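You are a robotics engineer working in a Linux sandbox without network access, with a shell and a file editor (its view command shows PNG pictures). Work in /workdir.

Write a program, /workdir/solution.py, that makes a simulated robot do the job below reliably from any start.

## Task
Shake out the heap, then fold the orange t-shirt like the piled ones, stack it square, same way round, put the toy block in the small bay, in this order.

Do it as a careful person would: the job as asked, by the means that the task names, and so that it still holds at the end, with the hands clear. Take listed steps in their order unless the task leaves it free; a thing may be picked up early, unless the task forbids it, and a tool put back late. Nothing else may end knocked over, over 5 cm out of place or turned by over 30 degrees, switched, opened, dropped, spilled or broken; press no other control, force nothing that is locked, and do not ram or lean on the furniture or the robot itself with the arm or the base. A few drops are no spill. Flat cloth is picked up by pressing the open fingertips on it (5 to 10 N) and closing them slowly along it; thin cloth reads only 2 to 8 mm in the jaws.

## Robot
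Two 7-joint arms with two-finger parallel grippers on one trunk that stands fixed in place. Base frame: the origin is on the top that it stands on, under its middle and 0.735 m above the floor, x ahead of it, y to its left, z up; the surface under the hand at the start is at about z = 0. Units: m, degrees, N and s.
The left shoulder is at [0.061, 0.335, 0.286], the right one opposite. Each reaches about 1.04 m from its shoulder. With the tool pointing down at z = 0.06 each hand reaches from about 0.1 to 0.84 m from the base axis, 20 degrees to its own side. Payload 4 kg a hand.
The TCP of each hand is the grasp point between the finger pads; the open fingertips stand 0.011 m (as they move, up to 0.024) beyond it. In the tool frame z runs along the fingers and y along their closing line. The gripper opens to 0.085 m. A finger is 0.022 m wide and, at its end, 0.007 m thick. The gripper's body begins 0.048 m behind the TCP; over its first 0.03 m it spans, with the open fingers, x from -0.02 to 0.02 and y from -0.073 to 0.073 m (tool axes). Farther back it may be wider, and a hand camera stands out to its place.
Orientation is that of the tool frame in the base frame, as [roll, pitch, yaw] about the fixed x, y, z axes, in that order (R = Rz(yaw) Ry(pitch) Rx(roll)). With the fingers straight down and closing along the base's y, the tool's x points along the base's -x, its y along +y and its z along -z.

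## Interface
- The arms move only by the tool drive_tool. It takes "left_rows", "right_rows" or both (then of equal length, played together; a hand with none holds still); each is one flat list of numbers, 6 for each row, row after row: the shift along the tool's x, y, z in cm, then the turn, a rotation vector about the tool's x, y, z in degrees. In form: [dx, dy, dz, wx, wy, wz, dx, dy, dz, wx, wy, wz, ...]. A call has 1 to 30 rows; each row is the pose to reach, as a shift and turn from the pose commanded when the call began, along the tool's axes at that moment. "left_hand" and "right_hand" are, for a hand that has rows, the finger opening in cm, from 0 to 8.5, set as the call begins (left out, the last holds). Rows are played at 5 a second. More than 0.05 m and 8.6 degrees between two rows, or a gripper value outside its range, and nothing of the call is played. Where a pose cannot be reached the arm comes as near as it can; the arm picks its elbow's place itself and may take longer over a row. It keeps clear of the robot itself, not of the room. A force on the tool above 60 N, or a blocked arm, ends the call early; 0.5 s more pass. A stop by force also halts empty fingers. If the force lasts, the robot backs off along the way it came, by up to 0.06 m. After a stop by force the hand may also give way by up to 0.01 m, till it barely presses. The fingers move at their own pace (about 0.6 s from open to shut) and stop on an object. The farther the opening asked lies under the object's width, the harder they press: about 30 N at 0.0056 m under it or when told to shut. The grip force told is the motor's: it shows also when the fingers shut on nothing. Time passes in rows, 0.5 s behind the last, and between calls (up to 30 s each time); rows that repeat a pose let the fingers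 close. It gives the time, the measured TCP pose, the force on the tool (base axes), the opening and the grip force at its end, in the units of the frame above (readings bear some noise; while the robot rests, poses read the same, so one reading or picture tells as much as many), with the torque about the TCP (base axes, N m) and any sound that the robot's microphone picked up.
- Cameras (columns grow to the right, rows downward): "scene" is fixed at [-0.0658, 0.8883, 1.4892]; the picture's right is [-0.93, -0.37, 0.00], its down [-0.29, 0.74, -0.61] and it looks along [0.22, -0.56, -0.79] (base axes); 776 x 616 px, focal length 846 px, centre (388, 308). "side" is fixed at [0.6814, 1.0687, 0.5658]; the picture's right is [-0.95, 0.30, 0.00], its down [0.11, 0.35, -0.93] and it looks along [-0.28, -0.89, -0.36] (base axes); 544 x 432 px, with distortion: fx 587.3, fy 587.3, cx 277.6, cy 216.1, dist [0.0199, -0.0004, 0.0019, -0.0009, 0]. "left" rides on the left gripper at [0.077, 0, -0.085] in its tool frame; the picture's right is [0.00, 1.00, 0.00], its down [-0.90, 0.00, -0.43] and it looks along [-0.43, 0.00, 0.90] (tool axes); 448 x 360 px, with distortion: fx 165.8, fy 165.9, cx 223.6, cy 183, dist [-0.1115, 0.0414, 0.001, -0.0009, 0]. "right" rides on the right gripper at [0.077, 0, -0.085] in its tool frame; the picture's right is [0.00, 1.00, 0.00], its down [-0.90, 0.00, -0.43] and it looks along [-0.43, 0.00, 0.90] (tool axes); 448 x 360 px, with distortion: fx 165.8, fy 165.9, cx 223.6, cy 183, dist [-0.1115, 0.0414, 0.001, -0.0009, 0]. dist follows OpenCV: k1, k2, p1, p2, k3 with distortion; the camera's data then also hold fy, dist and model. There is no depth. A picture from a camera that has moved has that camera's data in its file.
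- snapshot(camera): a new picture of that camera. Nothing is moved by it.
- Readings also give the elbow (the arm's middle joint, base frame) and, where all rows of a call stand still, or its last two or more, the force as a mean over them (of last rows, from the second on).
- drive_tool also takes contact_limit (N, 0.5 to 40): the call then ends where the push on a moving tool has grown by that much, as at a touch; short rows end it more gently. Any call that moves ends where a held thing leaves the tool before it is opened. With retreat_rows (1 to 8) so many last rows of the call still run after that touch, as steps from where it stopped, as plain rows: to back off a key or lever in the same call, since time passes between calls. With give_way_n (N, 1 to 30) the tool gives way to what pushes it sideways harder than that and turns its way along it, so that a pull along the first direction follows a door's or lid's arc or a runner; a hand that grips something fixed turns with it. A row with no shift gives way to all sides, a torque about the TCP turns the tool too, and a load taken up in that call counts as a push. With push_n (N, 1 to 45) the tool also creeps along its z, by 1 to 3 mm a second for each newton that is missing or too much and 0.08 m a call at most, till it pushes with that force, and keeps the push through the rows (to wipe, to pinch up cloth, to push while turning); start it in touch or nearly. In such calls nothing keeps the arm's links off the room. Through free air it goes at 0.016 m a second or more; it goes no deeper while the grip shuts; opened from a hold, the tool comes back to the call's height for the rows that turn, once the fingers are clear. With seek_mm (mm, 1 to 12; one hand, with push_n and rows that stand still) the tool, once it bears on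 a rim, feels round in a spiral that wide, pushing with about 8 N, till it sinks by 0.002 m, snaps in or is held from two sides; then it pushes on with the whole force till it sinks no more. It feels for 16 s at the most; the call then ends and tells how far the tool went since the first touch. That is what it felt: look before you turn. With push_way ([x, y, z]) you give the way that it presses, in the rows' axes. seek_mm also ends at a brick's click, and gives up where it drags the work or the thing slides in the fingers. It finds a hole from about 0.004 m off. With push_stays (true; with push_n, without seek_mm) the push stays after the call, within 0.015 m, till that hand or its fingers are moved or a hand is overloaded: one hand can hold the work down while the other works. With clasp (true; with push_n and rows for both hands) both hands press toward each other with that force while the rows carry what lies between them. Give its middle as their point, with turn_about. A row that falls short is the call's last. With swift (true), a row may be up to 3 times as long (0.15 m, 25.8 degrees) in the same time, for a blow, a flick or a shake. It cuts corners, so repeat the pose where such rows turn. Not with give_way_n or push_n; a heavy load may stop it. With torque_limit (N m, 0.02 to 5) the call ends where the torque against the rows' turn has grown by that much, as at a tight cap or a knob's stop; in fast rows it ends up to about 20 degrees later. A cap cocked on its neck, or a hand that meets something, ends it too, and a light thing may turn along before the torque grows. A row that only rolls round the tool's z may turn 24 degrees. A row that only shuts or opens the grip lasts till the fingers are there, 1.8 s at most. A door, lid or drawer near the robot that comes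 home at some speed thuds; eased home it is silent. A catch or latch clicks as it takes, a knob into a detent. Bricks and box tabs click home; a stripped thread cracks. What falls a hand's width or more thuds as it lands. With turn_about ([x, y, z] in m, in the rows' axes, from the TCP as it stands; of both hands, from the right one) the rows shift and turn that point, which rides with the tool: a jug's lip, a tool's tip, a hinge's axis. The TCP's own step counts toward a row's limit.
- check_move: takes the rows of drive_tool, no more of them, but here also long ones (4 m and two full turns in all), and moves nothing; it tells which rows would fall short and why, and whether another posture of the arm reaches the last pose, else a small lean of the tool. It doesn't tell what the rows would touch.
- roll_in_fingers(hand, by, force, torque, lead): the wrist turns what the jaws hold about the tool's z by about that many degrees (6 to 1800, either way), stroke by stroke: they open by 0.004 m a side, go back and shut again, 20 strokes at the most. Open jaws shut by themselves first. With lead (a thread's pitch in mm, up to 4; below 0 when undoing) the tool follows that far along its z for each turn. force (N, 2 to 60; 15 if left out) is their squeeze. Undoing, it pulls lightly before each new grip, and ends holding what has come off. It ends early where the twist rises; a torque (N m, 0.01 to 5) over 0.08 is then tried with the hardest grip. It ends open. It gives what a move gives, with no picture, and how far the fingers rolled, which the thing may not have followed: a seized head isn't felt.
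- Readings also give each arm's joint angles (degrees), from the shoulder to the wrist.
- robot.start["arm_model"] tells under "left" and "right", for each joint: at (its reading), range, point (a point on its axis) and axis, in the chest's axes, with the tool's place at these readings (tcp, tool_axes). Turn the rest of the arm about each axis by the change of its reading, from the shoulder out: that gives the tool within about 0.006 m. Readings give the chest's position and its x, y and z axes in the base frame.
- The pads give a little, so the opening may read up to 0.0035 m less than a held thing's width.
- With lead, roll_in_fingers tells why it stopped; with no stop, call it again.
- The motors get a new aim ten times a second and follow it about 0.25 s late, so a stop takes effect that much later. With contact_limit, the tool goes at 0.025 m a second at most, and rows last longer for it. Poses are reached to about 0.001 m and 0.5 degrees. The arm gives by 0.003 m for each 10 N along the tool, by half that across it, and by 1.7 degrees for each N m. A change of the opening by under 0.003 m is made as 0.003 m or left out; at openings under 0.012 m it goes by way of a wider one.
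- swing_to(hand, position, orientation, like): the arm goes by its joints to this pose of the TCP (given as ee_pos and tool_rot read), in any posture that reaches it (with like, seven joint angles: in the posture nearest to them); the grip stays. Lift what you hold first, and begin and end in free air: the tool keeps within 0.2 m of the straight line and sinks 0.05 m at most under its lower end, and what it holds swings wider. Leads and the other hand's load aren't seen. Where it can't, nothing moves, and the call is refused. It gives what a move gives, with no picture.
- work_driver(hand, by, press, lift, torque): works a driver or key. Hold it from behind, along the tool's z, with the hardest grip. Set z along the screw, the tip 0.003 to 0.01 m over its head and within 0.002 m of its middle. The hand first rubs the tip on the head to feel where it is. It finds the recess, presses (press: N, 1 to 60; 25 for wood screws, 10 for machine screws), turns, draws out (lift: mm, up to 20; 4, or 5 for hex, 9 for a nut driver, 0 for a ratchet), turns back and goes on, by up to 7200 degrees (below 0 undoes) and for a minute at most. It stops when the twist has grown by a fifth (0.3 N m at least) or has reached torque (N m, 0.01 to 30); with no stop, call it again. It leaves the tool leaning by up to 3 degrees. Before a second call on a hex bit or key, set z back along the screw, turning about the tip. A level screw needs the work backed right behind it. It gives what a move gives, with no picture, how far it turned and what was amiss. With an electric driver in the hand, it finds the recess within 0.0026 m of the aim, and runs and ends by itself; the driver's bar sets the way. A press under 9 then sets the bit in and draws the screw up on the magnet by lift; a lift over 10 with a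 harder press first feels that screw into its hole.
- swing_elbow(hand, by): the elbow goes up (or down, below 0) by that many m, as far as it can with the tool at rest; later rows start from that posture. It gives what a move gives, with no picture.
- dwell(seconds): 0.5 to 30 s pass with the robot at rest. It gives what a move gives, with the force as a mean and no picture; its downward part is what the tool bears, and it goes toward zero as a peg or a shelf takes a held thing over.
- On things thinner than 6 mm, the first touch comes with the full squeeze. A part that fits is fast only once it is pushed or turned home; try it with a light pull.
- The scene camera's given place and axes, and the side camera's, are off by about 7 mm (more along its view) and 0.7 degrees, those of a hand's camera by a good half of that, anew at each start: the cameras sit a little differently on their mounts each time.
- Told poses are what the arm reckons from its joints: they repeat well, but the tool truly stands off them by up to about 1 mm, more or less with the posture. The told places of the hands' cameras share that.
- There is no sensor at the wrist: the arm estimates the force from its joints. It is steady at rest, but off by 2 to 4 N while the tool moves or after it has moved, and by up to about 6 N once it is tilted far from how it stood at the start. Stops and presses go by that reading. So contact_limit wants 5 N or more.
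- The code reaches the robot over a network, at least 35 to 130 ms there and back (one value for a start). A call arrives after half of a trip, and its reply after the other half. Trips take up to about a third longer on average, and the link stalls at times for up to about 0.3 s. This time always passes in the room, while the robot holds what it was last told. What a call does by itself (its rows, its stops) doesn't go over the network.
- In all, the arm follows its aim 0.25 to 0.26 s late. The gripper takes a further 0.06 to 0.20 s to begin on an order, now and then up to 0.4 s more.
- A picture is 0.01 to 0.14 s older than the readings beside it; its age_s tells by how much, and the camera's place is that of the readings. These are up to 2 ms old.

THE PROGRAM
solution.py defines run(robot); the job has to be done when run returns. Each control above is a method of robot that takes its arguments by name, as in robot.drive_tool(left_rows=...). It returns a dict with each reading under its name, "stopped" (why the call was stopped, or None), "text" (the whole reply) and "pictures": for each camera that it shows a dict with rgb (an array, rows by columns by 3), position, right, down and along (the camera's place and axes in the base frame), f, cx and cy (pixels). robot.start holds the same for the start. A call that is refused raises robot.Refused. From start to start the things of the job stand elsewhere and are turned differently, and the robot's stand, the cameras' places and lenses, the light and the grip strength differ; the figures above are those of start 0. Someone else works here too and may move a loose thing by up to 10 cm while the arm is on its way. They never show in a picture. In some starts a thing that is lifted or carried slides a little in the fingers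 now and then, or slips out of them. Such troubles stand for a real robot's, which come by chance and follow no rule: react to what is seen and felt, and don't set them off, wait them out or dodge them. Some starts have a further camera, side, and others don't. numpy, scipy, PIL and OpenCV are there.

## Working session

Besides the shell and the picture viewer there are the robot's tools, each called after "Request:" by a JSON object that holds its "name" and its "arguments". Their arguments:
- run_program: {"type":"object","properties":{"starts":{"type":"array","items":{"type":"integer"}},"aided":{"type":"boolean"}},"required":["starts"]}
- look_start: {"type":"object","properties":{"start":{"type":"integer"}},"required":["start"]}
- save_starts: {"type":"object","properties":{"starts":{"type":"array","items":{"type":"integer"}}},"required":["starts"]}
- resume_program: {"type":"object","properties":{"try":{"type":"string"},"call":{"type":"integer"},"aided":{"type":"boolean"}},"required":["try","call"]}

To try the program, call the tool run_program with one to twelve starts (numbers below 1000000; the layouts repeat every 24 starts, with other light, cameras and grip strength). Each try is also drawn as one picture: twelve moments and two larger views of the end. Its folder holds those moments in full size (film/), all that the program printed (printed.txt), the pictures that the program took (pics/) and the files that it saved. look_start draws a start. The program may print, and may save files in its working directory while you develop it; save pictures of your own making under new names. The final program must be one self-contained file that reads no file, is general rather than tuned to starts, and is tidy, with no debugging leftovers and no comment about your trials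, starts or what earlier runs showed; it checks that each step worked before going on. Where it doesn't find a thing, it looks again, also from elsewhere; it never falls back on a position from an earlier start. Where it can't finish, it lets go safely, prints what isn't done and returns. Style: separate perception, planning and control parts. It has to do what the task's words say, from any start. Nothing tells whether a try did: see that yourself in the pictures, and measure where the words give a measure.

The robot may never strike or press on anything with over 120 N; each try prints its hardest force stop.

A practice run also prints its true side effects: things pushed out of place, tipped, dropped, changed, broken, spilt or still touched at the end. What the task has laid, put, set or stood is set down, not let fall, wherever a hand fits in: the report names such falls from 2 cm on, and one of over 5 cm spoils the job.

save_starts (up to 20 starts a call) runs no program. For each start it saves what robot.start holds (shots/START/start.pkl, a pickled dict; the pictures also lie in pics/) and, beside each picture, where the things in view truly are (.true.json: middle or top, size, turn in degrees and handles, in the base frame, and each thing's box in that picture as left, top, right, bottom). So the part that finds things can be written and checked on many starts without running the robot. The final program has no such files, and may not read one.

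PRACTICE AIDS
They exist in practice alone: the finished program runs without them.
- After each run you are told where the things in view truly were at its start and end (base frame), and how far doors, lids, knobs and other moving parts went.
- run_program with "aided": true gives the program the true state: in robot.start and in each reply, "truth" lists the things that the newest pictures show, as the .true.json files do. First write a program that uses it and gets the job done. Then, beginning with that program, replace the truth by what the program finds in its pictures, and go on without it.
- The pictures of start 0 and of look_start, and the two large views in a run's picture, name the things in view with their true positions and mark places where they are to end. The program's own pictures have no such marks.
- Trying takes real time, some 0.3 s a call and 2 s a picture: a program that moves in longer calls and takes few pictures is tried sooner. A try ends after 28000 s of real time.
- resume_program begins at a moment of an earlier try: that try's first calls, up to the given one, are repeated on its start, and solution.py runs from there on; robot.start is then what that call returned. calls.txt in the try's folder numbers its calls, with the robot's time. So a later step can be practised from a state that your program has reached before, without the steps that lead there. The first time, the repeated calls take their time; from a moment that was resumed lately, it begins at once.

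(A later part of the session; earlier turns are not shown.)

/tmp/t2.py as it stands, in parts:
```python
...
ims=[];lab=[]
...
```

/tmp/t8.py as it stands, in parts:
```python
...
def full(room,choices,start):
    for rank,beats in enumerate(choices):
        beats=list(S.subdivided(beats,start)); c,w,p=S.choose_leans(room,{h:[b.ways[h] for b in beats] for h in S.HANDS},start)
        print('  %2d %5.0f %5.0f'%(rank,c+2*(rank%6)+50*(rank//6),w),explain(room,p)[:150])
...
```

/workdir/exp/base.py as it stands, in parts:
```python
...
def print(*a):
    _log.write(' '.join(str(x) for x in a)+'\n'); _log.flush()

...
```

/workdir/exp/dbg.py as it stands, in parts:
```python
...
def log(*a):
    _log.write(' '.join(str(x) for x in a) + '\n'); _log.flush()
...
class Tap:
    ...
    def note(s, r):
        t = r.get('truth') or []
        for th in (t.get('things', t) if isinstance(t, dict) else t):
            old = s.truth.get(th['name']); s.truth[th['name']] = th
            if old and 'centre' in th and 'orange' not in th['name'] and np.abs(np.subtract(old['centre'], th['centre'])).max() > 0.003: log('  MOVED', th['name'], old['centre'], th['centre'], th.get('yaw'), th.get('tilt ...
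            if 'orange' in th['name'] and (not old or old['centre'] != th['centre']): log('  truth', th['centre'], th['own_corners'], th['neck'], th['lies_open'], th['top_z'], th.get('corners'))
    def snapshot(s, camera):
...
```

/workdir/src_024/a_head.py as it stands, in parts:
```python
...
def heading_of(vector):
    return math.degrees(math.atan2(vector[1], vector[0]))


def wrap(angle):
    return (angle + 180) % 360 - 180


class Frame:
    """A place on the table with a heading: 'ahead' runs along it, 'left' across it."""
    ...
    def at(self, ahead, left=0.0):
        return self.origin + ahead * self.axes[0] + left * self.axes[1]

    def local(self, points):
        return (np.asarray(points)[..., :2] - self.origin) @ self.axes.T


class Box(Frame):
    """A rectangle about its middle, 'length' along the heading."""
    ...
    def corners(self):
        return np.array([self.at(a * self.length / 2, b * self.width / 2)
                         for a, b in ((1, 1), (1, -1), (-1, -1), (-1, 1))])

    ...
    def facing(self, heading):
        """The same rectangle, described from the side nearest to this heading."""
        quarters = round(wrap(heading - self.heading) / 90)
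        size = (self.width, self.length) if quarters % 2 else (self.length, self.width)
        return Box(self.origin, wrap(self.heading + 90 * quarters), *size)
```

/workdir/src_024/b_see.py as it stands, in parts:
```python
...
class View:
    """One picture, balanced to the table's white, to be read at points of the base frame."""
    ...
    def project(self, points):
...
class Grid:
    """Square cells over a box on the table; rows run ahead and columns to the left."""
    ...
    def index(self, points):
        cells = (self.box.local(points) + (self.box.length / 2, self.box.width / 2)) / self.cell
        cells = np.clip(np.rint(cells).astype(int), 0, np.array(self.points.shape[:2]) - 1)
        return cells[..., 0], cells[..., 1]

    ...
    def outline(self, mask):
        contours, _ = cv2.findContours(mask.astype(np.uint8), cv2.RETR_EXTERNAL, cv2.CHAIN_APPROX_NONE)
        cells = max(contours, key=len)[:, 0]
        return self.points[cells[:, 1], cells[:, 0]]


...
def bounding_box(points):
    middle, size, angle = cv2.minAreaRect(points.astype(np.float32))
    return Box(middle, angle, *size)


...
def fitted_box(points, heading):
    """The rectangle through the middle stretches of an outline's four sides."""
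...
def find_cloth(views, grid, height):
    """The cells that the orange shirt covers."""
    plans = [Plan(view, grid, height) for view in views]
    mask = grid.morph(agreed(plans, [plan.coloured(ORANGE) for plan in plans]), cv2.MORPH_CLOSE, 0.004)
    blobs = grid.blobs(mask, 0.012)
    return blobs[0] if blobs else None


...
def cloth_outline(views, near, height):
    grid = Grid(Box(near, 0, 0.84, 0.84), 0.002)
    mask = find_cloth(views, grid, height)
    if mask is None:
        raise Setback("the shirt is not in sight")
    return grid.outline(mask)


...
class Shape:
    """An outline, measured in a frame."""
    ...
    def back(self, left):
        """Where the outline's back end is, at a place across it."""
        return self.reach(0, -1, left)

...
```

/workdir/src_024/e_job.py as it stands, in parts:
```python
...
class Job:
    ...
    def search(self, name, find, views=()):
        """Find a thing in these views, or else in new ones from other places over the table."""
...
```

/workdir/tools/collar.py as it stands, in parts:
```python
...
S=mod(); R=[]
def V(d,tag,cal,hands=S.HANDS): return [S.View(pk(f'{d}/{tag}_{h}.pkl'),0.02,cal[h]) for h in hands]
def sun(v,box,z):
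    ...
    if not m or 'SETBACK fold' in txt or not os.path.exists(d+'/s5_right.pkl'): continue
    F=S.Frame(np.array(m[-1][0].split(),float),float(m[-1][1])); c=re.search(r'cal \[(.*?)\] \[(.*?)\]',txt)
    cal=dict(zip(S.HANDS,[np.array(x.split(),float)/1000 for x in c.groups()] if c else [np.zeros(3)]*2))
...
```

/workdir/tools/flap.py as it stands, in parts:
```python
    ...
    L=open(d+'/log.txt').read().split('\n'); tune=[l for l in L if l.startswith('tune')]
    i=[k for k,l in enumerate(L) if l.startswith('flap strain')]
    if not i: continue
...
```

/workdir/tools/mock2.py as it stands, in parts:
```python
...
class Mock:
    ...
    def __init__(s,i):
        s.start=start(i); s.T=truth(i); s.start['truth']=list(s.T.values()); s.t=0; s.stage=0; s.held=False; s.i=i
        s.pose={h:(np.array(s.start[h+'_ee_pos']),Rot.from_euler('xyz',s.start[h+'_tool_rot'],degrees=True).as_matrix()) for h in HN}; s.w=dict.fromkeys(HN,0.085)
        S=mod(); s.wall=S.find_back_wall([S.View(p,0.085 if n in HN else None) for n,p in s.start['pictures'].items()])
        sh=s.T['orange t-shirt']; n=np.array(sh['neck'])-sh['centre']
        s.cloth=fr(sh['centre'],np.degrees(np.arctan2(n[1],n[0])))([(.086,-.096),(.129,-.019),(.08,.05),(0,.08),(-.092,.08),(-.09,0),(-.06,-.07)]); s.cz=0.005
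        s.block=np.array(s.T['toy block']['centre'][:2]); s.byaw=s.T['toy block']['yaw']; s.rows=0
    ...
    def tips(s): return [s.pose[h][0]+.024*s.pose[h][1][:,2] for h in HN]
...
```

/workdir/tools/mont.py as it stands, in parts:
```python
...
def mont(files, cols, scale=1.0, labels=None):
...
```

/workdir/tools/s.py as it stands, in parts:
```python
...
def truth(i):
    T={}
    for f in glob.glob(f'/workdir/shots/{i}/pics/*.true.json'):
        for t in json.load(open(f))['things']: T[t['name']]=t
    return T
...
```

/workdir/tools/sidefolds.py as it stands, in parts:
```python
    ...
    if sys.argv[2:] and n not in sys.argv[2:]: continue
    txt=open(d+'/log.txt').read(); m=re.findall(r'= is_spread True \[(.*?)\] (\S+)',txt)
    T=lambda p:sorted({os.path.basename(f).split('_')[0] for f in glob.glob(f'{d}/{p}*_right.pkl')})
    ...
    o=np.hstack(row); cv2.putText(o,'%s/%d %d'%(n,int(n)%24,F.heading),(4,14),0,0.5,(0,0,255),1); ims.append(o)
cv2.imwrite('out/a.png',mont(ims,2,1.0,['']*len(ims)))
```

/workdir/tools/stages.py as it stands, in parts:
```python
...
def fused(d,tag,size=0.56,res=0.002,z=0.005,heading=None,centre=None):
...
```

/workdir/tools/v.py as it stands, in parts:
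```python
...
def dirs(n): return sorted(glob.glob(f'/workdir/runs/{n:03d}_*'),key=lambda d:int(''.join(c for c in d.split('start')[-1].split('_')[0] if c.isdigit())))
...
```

View /workdir/out/b.png

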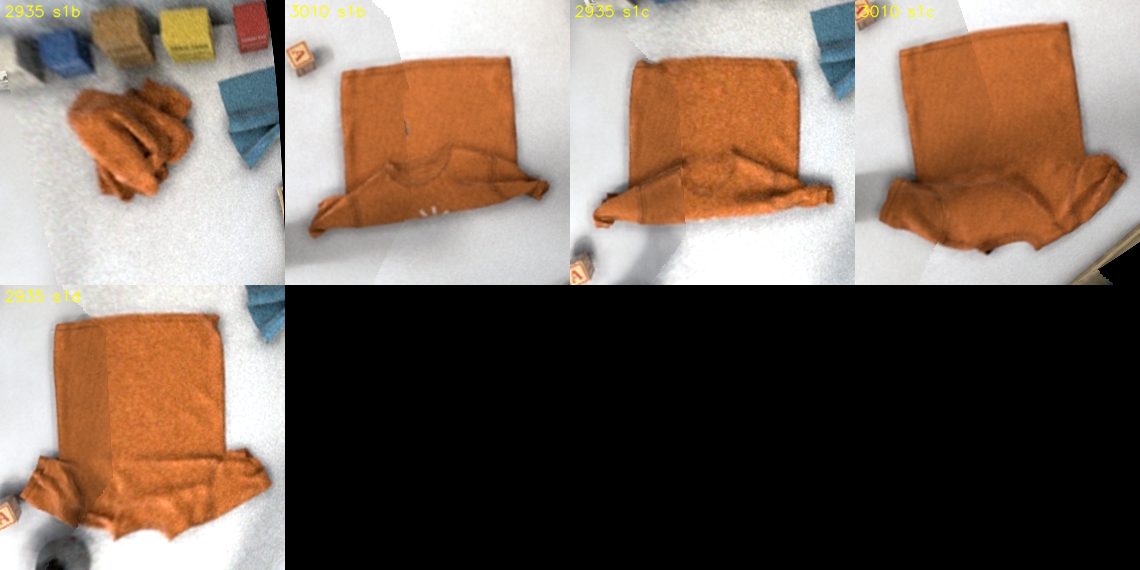

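```bash
cd /workdir; cat > tools/flaps16.py <<'EOF'
"""python -m tools.flaps16 RUN: the look before and after each flap"""
from tools.s import *
from tools.stages import fused
import re
S=mod(); ims=[]; res=0.0024
for d in dirs(int(sys.argv[1])):
    n=d.split('start')[-1]
    if sys.argv[2:] and n not in sys.argv[2:]: continue
    last=None; pend=None; row=[]
    for l in open(d+'/log.txt'):
        if ' snap ' in l: name=l.split()[-1].split('_')[0]
        m=re.match(r'= is_spread (\w+) \[(.*?)\] (\S+) w (\S+) len (\S+)',l)
        if m:
            F=S.Frame(np.array(m[2].split(),float),float(m[3])); cur=(name,F,m[5])
            if pend:
                for (t,F,L),h,c in ((last,0.34,-0.16),(cur,0.44,-0.21)):
                    pass
                a=fused(d,last[0],(0.2,0.5),res,0.006,last[1].heading+180,last[1].at(-0.23)); b=fused(d,cur[0],(0.24,0.5),res,0.006,cur[1].heading+180,cur[1].at(-0.32))
                o=np.vstack([a,b]); cv2.putText(o,'%s %s %s>%s'%(n,pend,last[2],cur[2]),(2,11),0,0.4,(0,0,255),1); row.append(o); pend=None
            last=cur
        if l.startswith('flap strain'): pend=pend or 'f'
        if l.startswith('FLAP'): pend='F'+l.split()[1]
    ims+=(row+[np.zeros_like(row[0])]*3)[:3] if sys.argv[1]=='16' and row else row
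cv2.imwrite('out/a.png',mont(ims,6,1.0,['']*len(ims)))
EOF
python -m tools.flaps16 16
```

```text
(no output)
```

View /workdir/out/a.png

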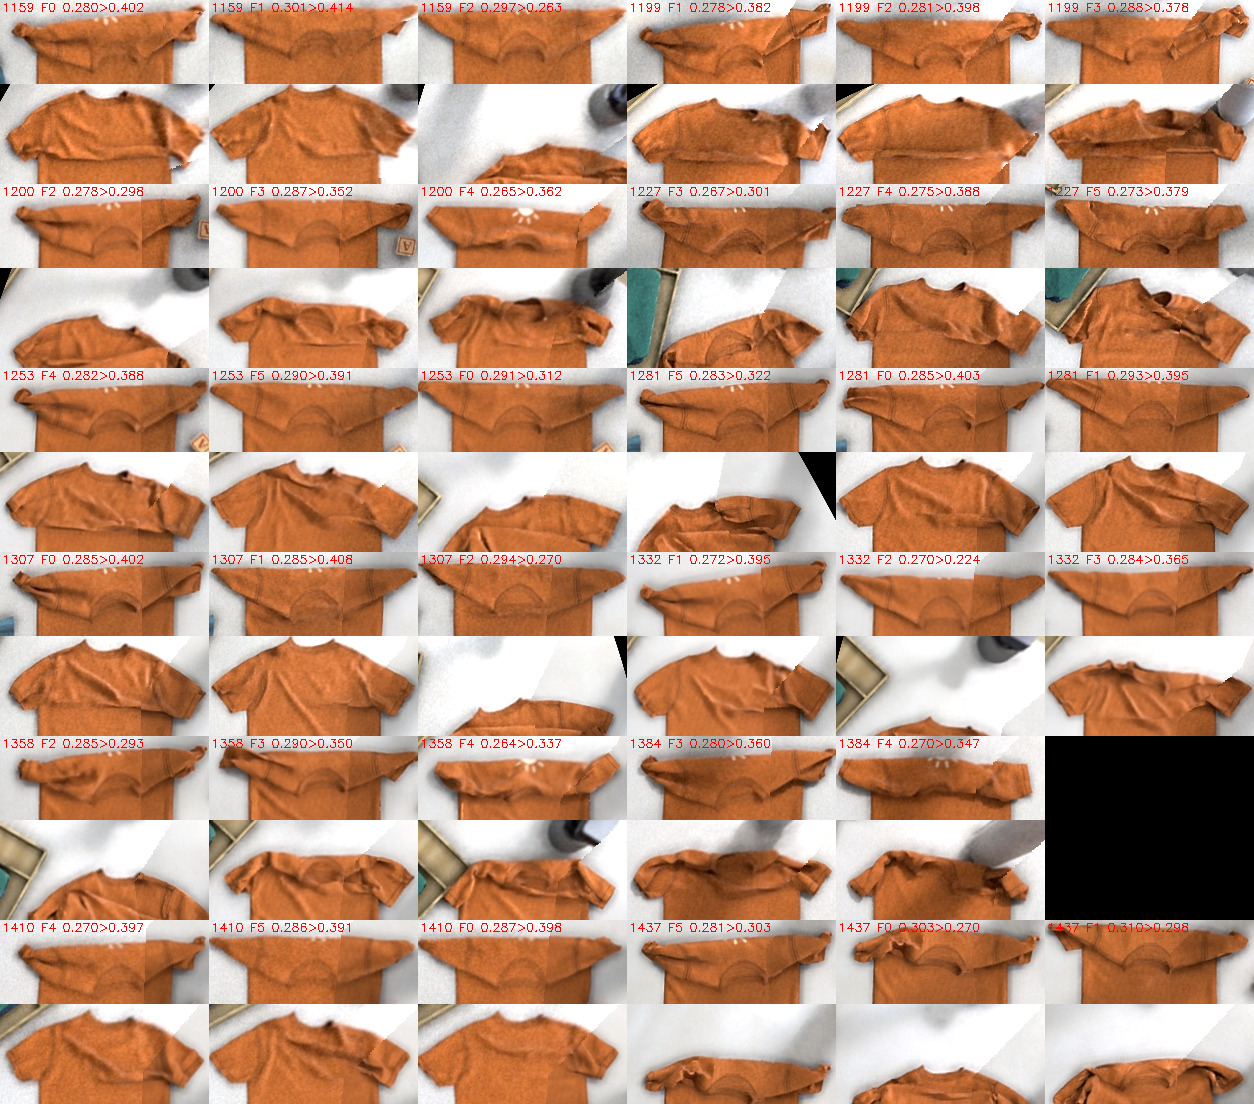

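```bash
cd /workdir; cat > tools/heapgrip.py <<'EOF'
"""python -m tools.heapgrip RUN..: grips on the heap against the true corners, and what came of them"""
from tools.s import *
import re,ast
S=mod(); R=[]
def V(d,tag,cal,hands=S.HANDS): return [S.View(pk(f'{d}/{tag}_{h}.pkl'),0.02,cal[h]) for h in hands]
for run in sys.argv[1:]:
  for d in dirs(int(run)):
    n=int(d.split('start')[-1]); L=open(d+'/log.txt').read().split('\n'); txt='\n'.join(L)
    T=truth(n%24).get('orange t-shirt')
    c=re.search(r'cal \[(.*?)\] \[(.*?)\]',txt); cal=dict(zip(S.HANDS,[np.array(x.split(),float)/1000 for x in c.groups()] if c else [np.zeros(3)]*2))
    try:
        i=[k for k,l in enumerate(L) if l.startswith('heap strain')][0]; j=[k for k in range(i,len(L)) if "'left_hand': 0, 'right_hand': 0" in L[k]][0]
    except IndexError: continue
    P=[np.array(ast.literal_eval(re.search(r'\[.*?\]',L[j+k])[0])) for k in (1,2)]; W=[float(re.search(r' w (\S+)',L[j+k])[1]) for k in (1,2)]
    r,l=np.array(T['own_corners'][2:])[:,:2]; F=S.Frame(l,S.heading_of(l-r)); G=S.Frame(r,F.heading)
    looks=[];name=None
    for q in L[j:]:
        if ' snap ' in q: name=q.split()[-1].split('_')[0]
        m=re.match(r'= is_spread (\w+) \[(.*?)\] (\S+) w (\S+) len (\S+) twist (\S+) \w+ \w+ \[(.*?)\]',q)
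        if m: looks.append((name,S.Frame(np.array(m[2].split(),float),float(m[3])),float(m[5]),np.array(m[7].split(),float)))
    if len(looks)<2: continue
    (t0,F0,l0,tips),(t1,F1,l1,_)=looks[:2]
    sh=S.Shape(S.cloth_outline(V(d,t1,cal),F1.at(-.2),0.004),F1)
    try: b=[-sh.back(x) for x in (0.11,0.065,-0.065,-0.11)]
    except Exception: b=[np.nan]*4
    row=1000*np.r_[F.local(P[0]),G.local(P[1]),W,l0,-tips[0],-tips[2],l1,b]; R.append(row)
    print(run,'%4d/%2d'%(n,n%24),' '.join('%4.0f'%x for x in row), re.search(r'l (\S+)\*',' '.join(x for x in L[i:j] if x.strip().startswith('l ') and '*' in x).replace(' ',' l '))[1] if 0 else '')
print('            La   Ll   Ra   Rl   wl   wr  len  tipL tipR len1 b+11 b+6  b-6  b-11')
R=np.array(R); np.save('/tmp/H.npy',R); R=R[np.isfinite(R).all(1)&(R[:,9]>360)]; print('mean      ',' '.join('%4.0f'%x for x in R.mean(0))); print('sd        ',' '.join('%4.0f'%x for x in R.std(0)))
np.set_printoptions(precision=2,suppress=True,linewidth=200); print(np.corrcoef(R.T)[:9,6:])
EOF
python -m tools.heapgrip 19 22 23 24
```

```text
19 2023/ 7   15  -11   -2  -15    3    3  273  279  252  400  383  403  410  394 
19 2063/23   20  -23    3  -12    2    3  281  287  266  391  384  392  404  388 
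19 2074/10   19  -17    1   -6    3    2  279  292  273  393  374  396  402  388 
19 2096/ 8   18  -15   -2  -11    3    3  285  308  262  398  385  404  409  395 
19 2131/19   16  -15    2   -8    4    3  279  286  264  386  376  394  400  389 
19 2158/22   21  -21   -4  -11    2    3  288  297  276  397  380  403  409  393 
19 2160/ 0   21  -17    2  -13    3    3  283  308  259  391  380  390  411  397 
19 2187/ 3   18  -19    1   -8    2    2  281  297  258  391  370  386  404  392 
19 2213/ 5   16  -15    1  -10    3    3  287  301  262  402  394  407  410  394 
19 2244/12   17  -18   -2  -12    3    3  281  291  272  326  348  338  312  310 
19 2270/14   18  -17    5   -9    2    3  287  304  259  389  376  386  401  388 
19 2297/17   20  -14   -2   -9    2    2  278  284  274  388  375  385  403  391 
22 2311/ 7   17   -5    1   -9    4    2  275  281  259  389  372  388  402  390 
22 2351/23   16  -19   -1  -15    2    3  282  299  269  389  378  389  402  392 
22 2362/10   21  -15    6   -5    3    2  279  297  255  381  353  359  403  393 
22 2384/ 8   20  -13    2  -13    3    3  276  282  263  383  368  381  400  391 
22 2422/22   18  -14    1  -14    2    3  278  293  255  397  384  399  405  391 
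22 2438/14   16  -19   -1   -9    3    2  285  301  261  394  381  395  407  395 
22 2464/16   15  -17   -2  -13    3    2  284  305  258  395  383  402  405  392 
22 2472/ 0   18  -22    1  -13    2    3  283  297  265  400  392  405  408  394 
22 2499/ 3   16  -17   -0   -8    3    2  285  294  265  401  389  408  409  396 
22 2525/ 5   17  -18   -0  -13    3    3  281  299  270  392  377  399  404  391 
22 2557/13   15  -17   -0  -12    3    3  287  304  270  395  386  394  410  397 
22 2587/19   15  -18    3  -12    2    3  281  297  259  385  374  378  403  390 
23 2599/ 7   19   -8   -4  -11    4    3  282  297  258  391  383  399  400  388 
23 2639/23   16  -17    1  -12    3    3  285  300  263  389  376  383  405  396 
23 2652/12   20  -19    1  -10    2    3  284  304  265  399  384  406  408  390 
23 2680/16   19  -20   -2  -10    2    2  280  300  258  392  378  398  407  395 
23 2696/ 8   17  -17   -3  -16    3    3  281  297  263  391  384  388  405  390 
23 2734/22   18  -14   -4  -10    4    3  283  309  257  394  377  391  404  388 
23 2739/ 3   21  -19   -3  -13    2    3  275  295  268  397  387  402  407  391 
23 2761/ 1   17  -16    3   -7    3    3  285  302  260  392  378  390  410  395 
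23 2786/ 2   19  -18    3   -8    2    2  267  282  251  385  384  402  398  380 
23 2817/ 9   19  -21    3   -9    2    3  285  292  265  396  388  403  402  386 
23 2849/17   17  -17   -0  -14    3    3  284  298  270  387  376  390  403  392 
23 2877/21   16  -17   -2  -11    4    2  284  293  270  389  374  389  406  394 
24 2887/ 7   16   -9   -6  -15    2    2  284  302  249  386  370  374  401  392 
24 2911/ 7   15  -12   -4   -9    3    3  288  296  261  392  370  382  407  396 
24 2935/ 7    4   -5   -3   -2    4    2  297  301  266  400  389  411  411  395 
24 2975/23   21  -16    1  -14    3    3  279  294  263  381  366  374  399  391 
24 2999/23   17  -18    1  -10    3    3  285  301  261  384  372  380  392  388 
24 3010/10   18  -16    7   -5    2    3  287  303  256  400  393  403  411  394 
24 3040/16   20  -15    4  -10    3    3  287  299  263  395  385  392  405  393 
24 3060/12   20  -20   -3  -13    2    3  275  291  281  360  326  343  389  376 
24 3089/17   16  -14   -1  -13    4    3  281  294  268  388  362  375  409  392 
24 3124/ 4   16  -18   -4   -5    2    2  278  284  270  396  387  404  408  392 
24 3149/ 5   19  -16    0  -10    3    3  284  308  264  404  391  413  414  399 
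            La   Ll   Ra   Rl   wl   wr  len  tipL tipR len1 b+11 b+6  b-6  b-11
mean         17  -16   -0  -10    3    3  282  297  263  392  379  393  405  392
sd            3    4    3    3    1    0    5    8    6    6    8   11    4    3
[[-0.46 -0.07  0.   -0.19 -0.16 -0.17 -0.2  -0.24]
 [ 0.07 -0.14 -0.31 -0.07 -0.19 -0.13 -0.03  0.08]
 [-0.07 -0.02 -0.19 -0.16 -0.03 -0.15 -0.14 -0.17]
 [ 0.24 -0.05  0.04  0.14  0.08  0.17  0.08 -0.01]
 [ 0.11 -0.05 -0.   -0.12 -0.2  -0.13 -0.07 -0.01]
 [ 0.08  0.04  0.08  0.12  0.24  0.06 -0.02 -0.05]
 [ 1.    0.68  0.23  0.37  0.24  0.16  0.37  0.49]
 [ 0.68  1.   -0.08  0.28  0.17  0.08  0.33  0.42]
 [ 0.23 -0.08  1.    0.13  0.1   0.18  0.16  0.12]]
```

```bash
cd /workdir; cat > /tmp/heapview.py <<'EOF'
import sys; sys.path.insert(0,'/workdir')
from tools.s import *
import re,ast
S=mod(); ims=[]
for d in ['runs/024_start3149','runs/024_start3010','runs/024_start2935']:
    n=int(d.split('start')[-1]); L=open(d+'/log.txt').read().split('\n'); txt='\n'.join(L); T=truth(n%24)['orange t-shirt']
    c=re.search(r'cal \[(.*?)\] \[(.*?)\]',txt); cal=dict(zip(S.HANDS,[np.array(x.split(),float)/1000 for x in c.groups()]))
    i=[k for k,l in enumerate(L) if l.startswith('heap strain')][0]; j=[k for k in range(i,len(L)) if "'left_hand': 0, 'right_hand': 0" in L[k]][0]
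    P=[np.array(ast.literal_eval(re.search(r'\[.*?\]',L[j+k])[0])) for k in (1,2)]
    r,l=np.array(T['own_corners'][2:])[:,:2]; hd=S.heading_of(l-r)-90; res=0.0005; col=[]
    for h in S.HANDS:
        v=S.View(pk(f'{d}/s1_{h}.pkl'),0.02,cal[h]); B=S.Box((l+r)/2,hd,0.22,0.3); g=S.Grid(B,res); X=np.dstack([g.points,np.full(g.points.shape[:2],0.003)])
        o=cv2.remap(v.camera['rgb'],*v.project(X),cv2.INTER_CUBIC)[:,:,::-1].copy()
        for q,cc in [(l,(255,0,0)),(r,(255,0,0)),(P[0],(0,255,0)),(P[1],(0,255,0)),(T['neck'],(0,255,255))]+[(q,(255,255,0)) for q in T['own_corners'][:2]]:
            a,b=g.index(np.array(q[:2])); cv2.circle(o,(int(b),int(a)),4,cc,1,cv2.LINE_AA)
        col.append(o[::-1,::-1])
    ims.append(np.hstack(col))
cv2.imwrite('out/a.png',np.vstack(ims))
EOF
python /tmp/heapview.py
```

```text
(no output)
```

View /workdir/out/a.png

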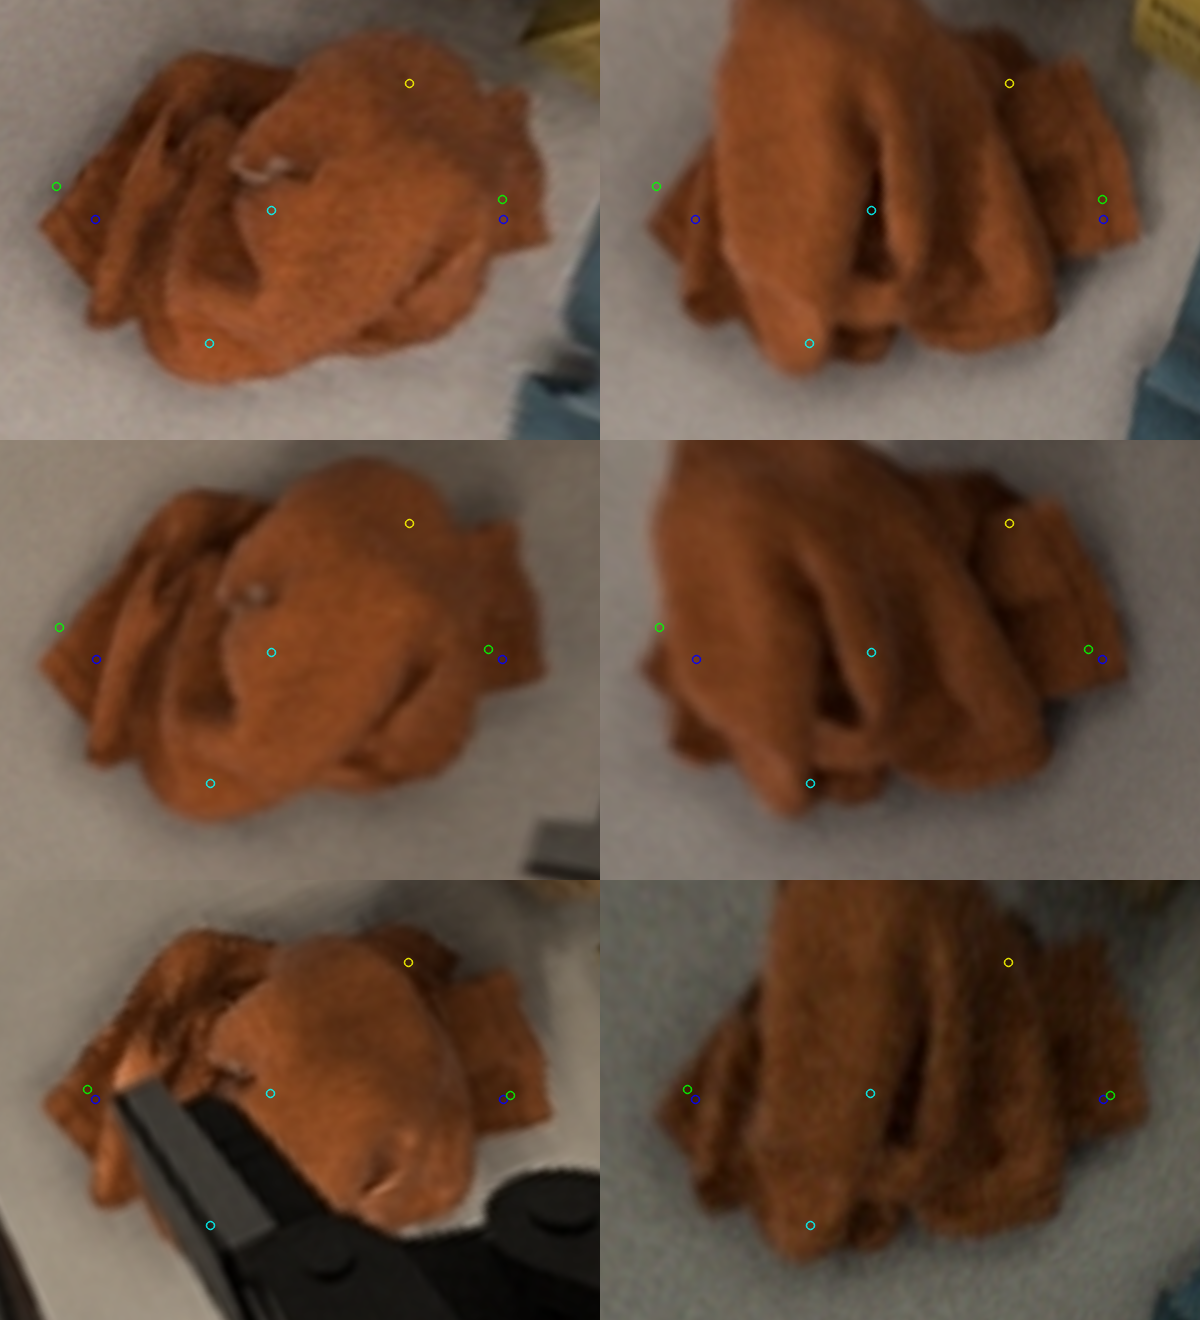

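```bash
cd /workdir; for s in 2935 2887 2911 3149 3010; do echo $s; grep -A2 "^heap strain" runs/024_start$s/log.txt | tail -2 | cut -c1-330; done; sed -n '/^s1 strain/,/^heap strain/p' runs/024_start2935/log.txt | head -50 | cut -c1-200
```

```text
2935
     ? 7:l.shelf 0.016 | 8:l.shelf 0.017 r.flip 0.020 | 9*:l.shelf 0.017 r.flip 0.020 | 17:l.j2 0.011 | 19:l.j2 0.011
     l 132:-9,-1 132:-10,3 133:10,-1 133:17,9 133:17,9 133:17,9 133:10,16 133:-12,10 133:-19,17 133:-19,17* 133:3,24 127:3,4 121:-4,6 116:-12,11 116:-16,20 116:-16,20 116:-12,11 116:-4,6 116:-17,10 116:-4,6 116:-13,24 116:-8,37 116:-4,50 116:10,68 116:23,63 116:14,59 116:-1,39 116:-8,24 116:-6,13 116:-17,6 116:-23,13 116:-27,9 1
2887
     ? 16:l.j2 0.008 | 17:l.j2 0.011 | 19:l.j2 0.011 | 22:l.j7 0.009 r.shelf 0.009
     l 114:0,6 121:11,5 128:22,7 135:16,10 135:16,10 135:16,10 135:9,3 135:9,3 135:9,3 135:9,3* 135:16,10 131:9,-4 126:-5,6 122:-5,15 122:-18,18 122:-18,18 122:-13,10 122:-5,5 122:-18,8 122:-5,5 122:-15,22 122:-12,36 122:0,55 122:3,69 122:17,66 122:17,66 122:12,49 122:7,33 122:-12,20 122:-23,13 122:-24,10 122:-28,6 122:-28,6 122
2911
     ? 16:l.j2 0.008 | 17:l.j2 0.011 | 19:l.j2 0.011 | 22:l.j7 0.009
     l 114:7,8 120:2,10 126:2,3 133:17,9 133:17,9 133:17,9 133:17,9 133:10,2 133:10,2 133:10,2* 133:17,9 129:3,4 125:-5,6 122:-5,15 122:-18,18 122:-18,18 122:-13,10 122:-5,5 122:-18,8 122:-5,5 122:-15,22 122:-12,36 122:0,55 122:3,69 122:17,66 122:17,66 122:12,49 122:7,33 122:-12,20 122:-23,13 122:-24,10 122:-28,6 122:-28,6 122:-
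3149
     l 87:-1,-10 84:8,-12 82:7,-14 79:16,-18 79:16,-18 79:6,-16 79:6,-16 79:-4,-14 79:-4,-14 79:-4,-14* 79:7,-6 83:9,-11 87:3,-6 90:6,-2 94:10,3 98:3,6 98:2,16 98:-8,14 98:-9,24 98:-5,26 98:-5,26 98:-5,26 98:-5,26 98:-4,17 98:6,18 98:8,8 98:8,8 98:8,8 98:5,7 98:2,5 98:0,4 98:-3,2 98:-15,0 98:-20,-3 98:-20,-3 98:-20,-3 98:-20,-3 
     r -65:14,11 -41:31,14 -17:37,7 6:30,4 6:30,4 6:30,4 6:30,4 6:30,4 6:30,4 6:30,4* 6:30,4 -6:28,2 -20:17,4 -34:16,5 -48:15,6 -62:13,7 -62:13,7 -62:13,7 -62:13,7 -62:18,9 -62:18,9 -62:18,9 -62:18,9 -62:26,14 -62:40,10 -62:54,6 -62:58,-3 -62:58,-3 -62:42,0 -62:26,2 -62:10,5 -62:7,4 -62:4,2 -62:0,0 -62:0,0 -62:0,0 -62:0,0 -62:0,
3010
     l 83:-2,-10 76:5,-14 69:12,-20 69:12,-20 69:3,-17 69:3,-17 69:-7,-13 69:-7,-13 69:-7,-13* 69:6,-8 82:6,-9 95:-1,-3 108:1,3 121:-5,3 134:-8,14 134:-15,21 134:-22,14 134:-22,14 134:-13,11 134:-20,18 134:-13,11 134:-20,18 134:-20,18 134:-20,18 134:-13,11 134:-13,11 134:-13,11 134:-14,9 134:-15,6 134:-17,3 134:-18,0 134:-26,5 1
     r -60:13,12 -31:22,14 -3:21,9 -3:21,9 -3:31,8 -3:31,8 -3:40,-2 -3:40,-2 -3:40,-2* -3:31,8 -7:29,10 -12:27,12 -16:24,14 -21:22,16 -26:20,18 -26:20,18 -26:29,14 -26:29,14 -26:36,27 -26:36,27 -26:36,27 -26:31,18 -26:40,14 -26:53,18 -26:67,23 -26:67,23 -26:67,23 -26:43,20 -26:33,22 -26:18,14 -26:8,16 -26:7,13 -26:4,9 -26:4,9 -2
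s1 strain 0 choices 4 clear 4
     l 125:-11,11 116:-10,16 107:-7,21
     r -54:-1,3 -63:-2,5 -72:-5,17
     elbows_up True 
   #12 drive_tool 7 {'left_hand': 2.0, 'right_hand': 2.0} t 33.6 real 12 None
      l [0.3406, 0.1955, 0.3565] [-1.3, 0.9, 0.1] w 0.0201 0.0 [  49   12   15   88   10   98 -142]
      r [0.4099, -0.0234, 0.3562] [2.3, 2.0, -0.4] w 0.0197 0.1 [ 37  17  10  80 -21  81 -96]
      off [0.1 0.3 0.1] [-0.1 -1.  -0. ]
   #13 snap s1_left
   #14 snap s1_right
= is_spread False [0.532 0.214] 46.4 w 0.152 len 0.154 twist -19 False True [-0.145  0.078 -0.083 -0.1  ] cpu 0.1
SETBACK spread the shirt is not in sight
     l 107:-7,21
     r -72:-5,17
     elbows_up True 
   #15 drive_tool 1 {'left_hand': 3.51, 'right_hand': 3.51} t 35.0 real 1 None
      l [0.3407, 0.1954, 0.3564] [-1.5, 1.4, -0.6] w 0.0354 0.0 [  49   12   15   88   10   98 -142]
      r [0.41, -0.0234, 0.3563] [2.2, 2.1, -0.4] w 0.0347 0.0 [ 37  17  10  80 -21  81 -96]
      off [0.2 0.2 0. ] [-0.  -1.   0.1]
     l 107:-7,21
     r -72:-5,17
     elbows_up True 
   #16 drive_tool 1 {} t 35.8 real 1 None
      l [0.3406, 0.1954, 0.3565] [-1.6, 1.5, -0.6] w 0.0354 0.0 [  49   12   15   88   10   98 -142]
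      r [0.41, -0.0234, 0.3564] [2.3, 2.1, -0.4] w 0.0347 0.1 [ 37  17  10  80 -21  81 -96]
      off [0.1 0.2 0.1] [-0.  -1.   0.2]
s1 strain 0 choices 4 clear 4
     l 132:-15,2
     r -48:-5,20
     elbows_up True 
   #17 drive_tool 5 {'left_hand': 2.0, 'right_hand': 2.0} t 37.4 real 2 None
      l [0.2844, 0.1379, 0.3564] [-1.3, 0.3, 0.3] w 0.0201 0.0 [  48    8   17   92   -8   96 -163]
      r [0.4343, -0.0406, 0.3556] [2.7, 1.2, -1.4] w 0.0197 0.1 [ 29  18   7  80 -22  80 -67]
      off [ 0.1 -0.   0.3] [ 0.6 -0.3 -0.9]
   #18 snap s1b_left
   #19 snap s1b_right
= is_spread False [0.535 0.217] 45.5 w 0.154 len 0.156 twist -20 False True [-0.148  0.076 -0.082 -0.102] cpu 0.1
heap strain 0 choices 1 clear 1
s1 strain 0 choices 4 clear 4
     l 120:-31,7 124:-21,1 128:-18,2 132:-15,2
     r -45:-1,1 -46:-3,3 -47:-4,4 -48:-5,6
     elbows_up True 
   #36 swing_to 0 {'hand': 'left', 'position': [0.09351779471635746, 0.1810316508551222, 0.09609555529208895], 'like': [52.34005301695892, 31.076093607820958, 0.0, 131.63407960195877, -16.173251323864
      l [0.0939, 0.1804, 0.096] [-1.0, 0.8, 0.1] w 0.0401 0.1 [  53   31    2  132  -16   53 -153]
      r [0.4629, -0.1801, 0.0942] [0.8, 1.6, -1.4] w 0.0401 0.0 [ 26  32   8 107  -6  41 -58]
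   #37 drive_tool 8 {'left_hand': 2.0, 'right_hand': 2.0} t 82.3 real 4 None
      l [0.2838, 0.1379, 0.3561] [-0.8, -1.0, -0.1] w 0.0201 0.0 [  42    8   10   91   -8   96 -163]
      r [0.4342, -0.0342, 0.3547] [1.6, 1.4, 0.6] w 0.0201 0.0 [ 37  23   6  69 -10  90 -79]
      off [-0.5 -0.   0. ] [ 0.2  0.4 -0.6]
  truth [0.329, 0.076, 0.007] [[0.388, 0.307, 0.002], [0.573, 0.067, 0.012], [0.415, -0.135, 0.001], [0.118, 0.172, 0.005]] [0.334, 0.092, 0.008] 0.69 0.035 [[0.095, 0.172, 0.004], [0.411, -0.151, 0.0
```

```bash
cd /workdir; cat tools/fin.py; cat > tools/overlay.py <<'EOF'
"""python -m tools.overlay RUN..: outlines of the stacked shirts in the pile's frame, with proxies for neatness"""
from tools.s import *
import re
import matplotlib; matplotlib.use('Agg')
EOF
python -c "import matplotlib" 
```

```text
"""python -m tools.fin RUN [cols]: the end state on the pile: measures and a montage"""
from tools.s import *
from tools.stages import fused
import re,ast
S=mod()
def info(d):
    txt=open(d+'/log.txt').read(); L=txt.split('\n')
    T=[l for l in L if l.startswith('  truth')]
    P=re.findall(r'pile true \[(.*?)\] (\S+)',txt); P=S.Frame(np.array(P[-1][0].split(),float),float(P[-1][1])) if P else None
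    t=None
    if T:
        m=re.match(r'  truth (\[.*?\]) (\[\[.*?\]\]) (\[.*?\]) (\S+) (\S+) (.*)',T[-1]); t=[np.array(ast.literal_eval(x)) for x in m.groups()]
    return txt,P,t
if __name__=='__main__':
  ims=[];lab=[]
  for d in dirs(int(sys.argv[1])):
    n=d.split('start')[-1]; txt,P,t=info(d); m=re.findall(r'= is_stacked (\w+) \[(.*?)\] (\S+) (\S+) x (\S+) all (\[.*?\]) widths (\[.*?\]) off (\[.*?\]) (\S+)',txt)
    if not m: print(n,'-'); continue
    m=m[-1]; row='%s %s %sx%s all %s w %s off %s %s'%(n,m[0][0],m[3][2:],m[4][2:],*[np.rint(1000*np.array(x[1:-1].split(),float)).astype(int) for x in m[5:8]],m[8])
    B=S.Frame(np.array(m[1].split(),float),float(m[2])); F=P or B
    if t: c=F.local(t[5])*1000; row+=' | box %s neck %s top %d open %.2f'%(' '.join('%d,%d'%tuple(q) for q in c),np.rint(F.local(t[2])*1000).astype(int),t[4]*1000,t[3])
    print(row)
    f=sorted(glob.glob(d+'/s5*_right.pkl'))[0 if len(sys.argv)>3 else -1]; res=0.0009
    for f in sorted(glob.glob(d+'/s5*_right.pkl')): name=os.path.basename(f).split('_')[0]
    o=fused(d,name,(0.29,0.26),res,0.06,F.heading,F.origin); H,W=o.shape[:2]
    for l,w,c in ((.217,.178,(0,255,255)),):
        q=F.local(S.Box(F.origin,F.heading,l,w).corners()); cv2.polylines(o,[np.c_[W/2-q[:,1]/res,H/2-q[:,0]/res].astype(np.int32)],True,c,1,cv2.LINE_AA)
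    if t:
        for q,col in [(t[2],(0,255,0))]+[(q,(255,0,0)) for q in t[5]]:
            a,b=F.local(q); cv2.circle(o,(int(W/2-b/res),int(H/2-a/res)),4,col,1,cv2.LINE_AA)
    ims.append(o); lab.append(n)
  cv2.imwrite('out/a.png',mont(ims,int(sys.argv[2]) if len(sys.argv)>2 else 4,1.0,lab))Traceback (most recent call last):
  File "<string>", line 1, in <module>
    import matplotlib
ModuleNotFoundError: No module named 'matplotlib'
```

```bash
cd /workdir; cat > tools/overlay.py <<'EOF'
"""python -m tools.overlay RUN..: outlines of the stacked shirts in their own frame, with proxies for neatness"""
from tools.s import *
import re
S=mod(); res=0.0005; W=560; im=np.full((W,2*W,3),255,np.uint8); acc=np.zeros((W,W)); N=0; R=[]
px=lambda q:np.c_[W/2-q[:,1]/res,W/2-q[:,0]/res].astype(np.int32)
for run in sys.argv[1:]:
  for d in dirs(int(run)):
    txt=open(d+'/log.txt').read(); n=d.split('start')[-1]; fs=sorted(glob.glob(d+'/s5*_right.pkl'))
    if not fs: continue
    c=re.search(r'cal \[(.*?)\] \[(.*?)\]',txt); cal=np.array(c[2].split(),float)/1000
    P=re.findall(r'pile true \[(.*?)\] (\S+)',txt)[-1]; P=S.Frame(np.array(P[0].split(),float),float(P[1]))
    v=S.View(pk(fs[-1]),0.02,cal); g=S.Grid(S.Box(P.origin,P.heading,.36,.36),0.001); m=S.find_cloth([v],g,0.062); o=g.outline(m); B=S.fitted_box(o,P.heading); loc=B.local(o); pts=B.local(g.points[m])
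    out=[loc[:,0].max()-B.length/2,loc[:,1].max()-B.width/2,-loc[:,0].min()-B.length/2,-loc[:,1].min()-B.width/2]
    lo,hi=np.percentile(pts,(2,98),axis=0); pout=[loc[:,0].max()-hi[0],loc[:,1].max()-hi[1],lo[0]-loc[:,0].min(),lo[1]-loc[:,1].min()]
    mb=S.bounding_box(o).facing(P.heading); fill=m.sum()*1e-6/mb.length/mb.width
    row=np.r_[1000*np.r_[B.length,B.width,mb.length,mb.width,hi-lo,out,pout,P.local(mb.origin)],100*fill,S.wrap(mb.heading-P.heading)]
    print(run,'%4s/%2d'%(n,int(n)%24),' '.join('%4.0f'%x for x in row))
    if abs(S.wrap(B.heading-P.heading))<7:
        R.append(row); q=px(P.local(o)); cv2.polylines(im,[q],True,tuple(int(x) for x in np.random.randint(0,200,3)),1,cv2.LINE_AA); a=np.zeros((W,W),np.uint8); cv2.fillPoly(a,[q],1); acc+=a; N+=1
print('             fit  fit  min  min  pct  pct outF outL outB outR pF   pL   pB   pR  offA offL fill turn'); R=np.array(R); print('mean      ',' '.join('%4.0f'%x for x in R.mean(0))); print('sd        ',' '.join('%4.0f'%x for x in R.std(0)))
im[:,W:]=(255-200*acc/N)[...,None].astype(np.uint8)
for l,w,c in ((.229,.189,(0,0,255)),(.217,.178,(0,160,0))):
    for k in (0,W): cv2.polylines(im,[px(S.Box((0,0),0,l,w).corners())+(k,0)],True,c,1)
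cv2.imwrite('out/a.png',im)
EOF
python -m tools.overlay 23 24
```

```text
23 2639/23  214  188  236  201  213  183   21    1    1   12   18    6    6   12   10    1   76   -2
23 2652/12  215  191  222  208  207  186   10    6    5    8   13   11    9    8    4   -4   81   -2
23 2680/16  232  184  241  196  219  177    8    4    2    8   15    7    7   11    9  -10   80    0
23 2696/ 8  208  180  224  202  202  176   16   10    1   13   17   12    6   16    2   -5   76    2
23 2734/22  213  182  227  188  206  173   14    4    3    2   16    9    7    5    8    4   82   -1
23 2739/ 3  225  203  230  212  215  195    6    3    2    6   11    8    6    9    6   -1   86   -1
23 2761/ 1  219  192  231  200  210  185   10    4    0    7   14    8    5   11   10    1   83   -1
23 2786/ 2  214  190  224  204  204  183   11    1    4    9   16    6    9   12    4   -1   79    0
23 2817/ 9  219  195  230  205  210  188   10    2    3    8   14    6    8   12    7   -3   82   -2
23 2849/17  206  152  237  166  204  151   20    9    6   13   16   12   11   12    5  -15   69  -10
23 2877/21  212  185  233  191  205  180    9    7    7    4   14   10   10    7   14    3   82   -2
24 2887/ 7  203  194  226  210  201  194   19    4    3   15   16    7    8   11    7   -5   74   -2
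24 2911/ 7  223  163  238  180  216  159   14    9    1    8   16   11    6   10    6   -7   78   -2
24 2935/ 7  228  195  235  207  218  190    7    5    2    7   12    8    8    9    1   -9   81    0
24 2975/23  190  211  216  251  211  212   10    5   41   21   11   10   18   15    4   17   65   -4
24 2999/23  199  171  221  193  196  169   20   12    3    9   18   15    9    8    0   -4   72    1
24 3010/10  210  173  225  183  205  165   15    6    1    4   16   10    5    8   -6   -2   79    3
24 3040/16  215  193  226  209  207  185   14    2    4   11   18    7    8   14    3   -4   77   -1
24 3089/17  218  173  234  181  212  167   15    3    1    6   17    6    5    9    6   -7   80   -2
24 3124/ 4  219  160  237  165  212  154   16    3    2    4   19    6    7    7    2   -3   79   -1
24 3149/ 5  216  188  225  199  206  180    9    2    1    9   16    7    6   12   -2   -7   82    0
             fit  fit  min  min  pct  pct outF outL outB outR pF   pL   pB   pR  offA offL fill turn
mean        214  184  229  198  209  179   13    5    4    9   15    9    8   10    5   -3   78   -1
sd           10   14    6   18    6   14    4    3    8    4    2    2    3    3    4    6    5    2
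```

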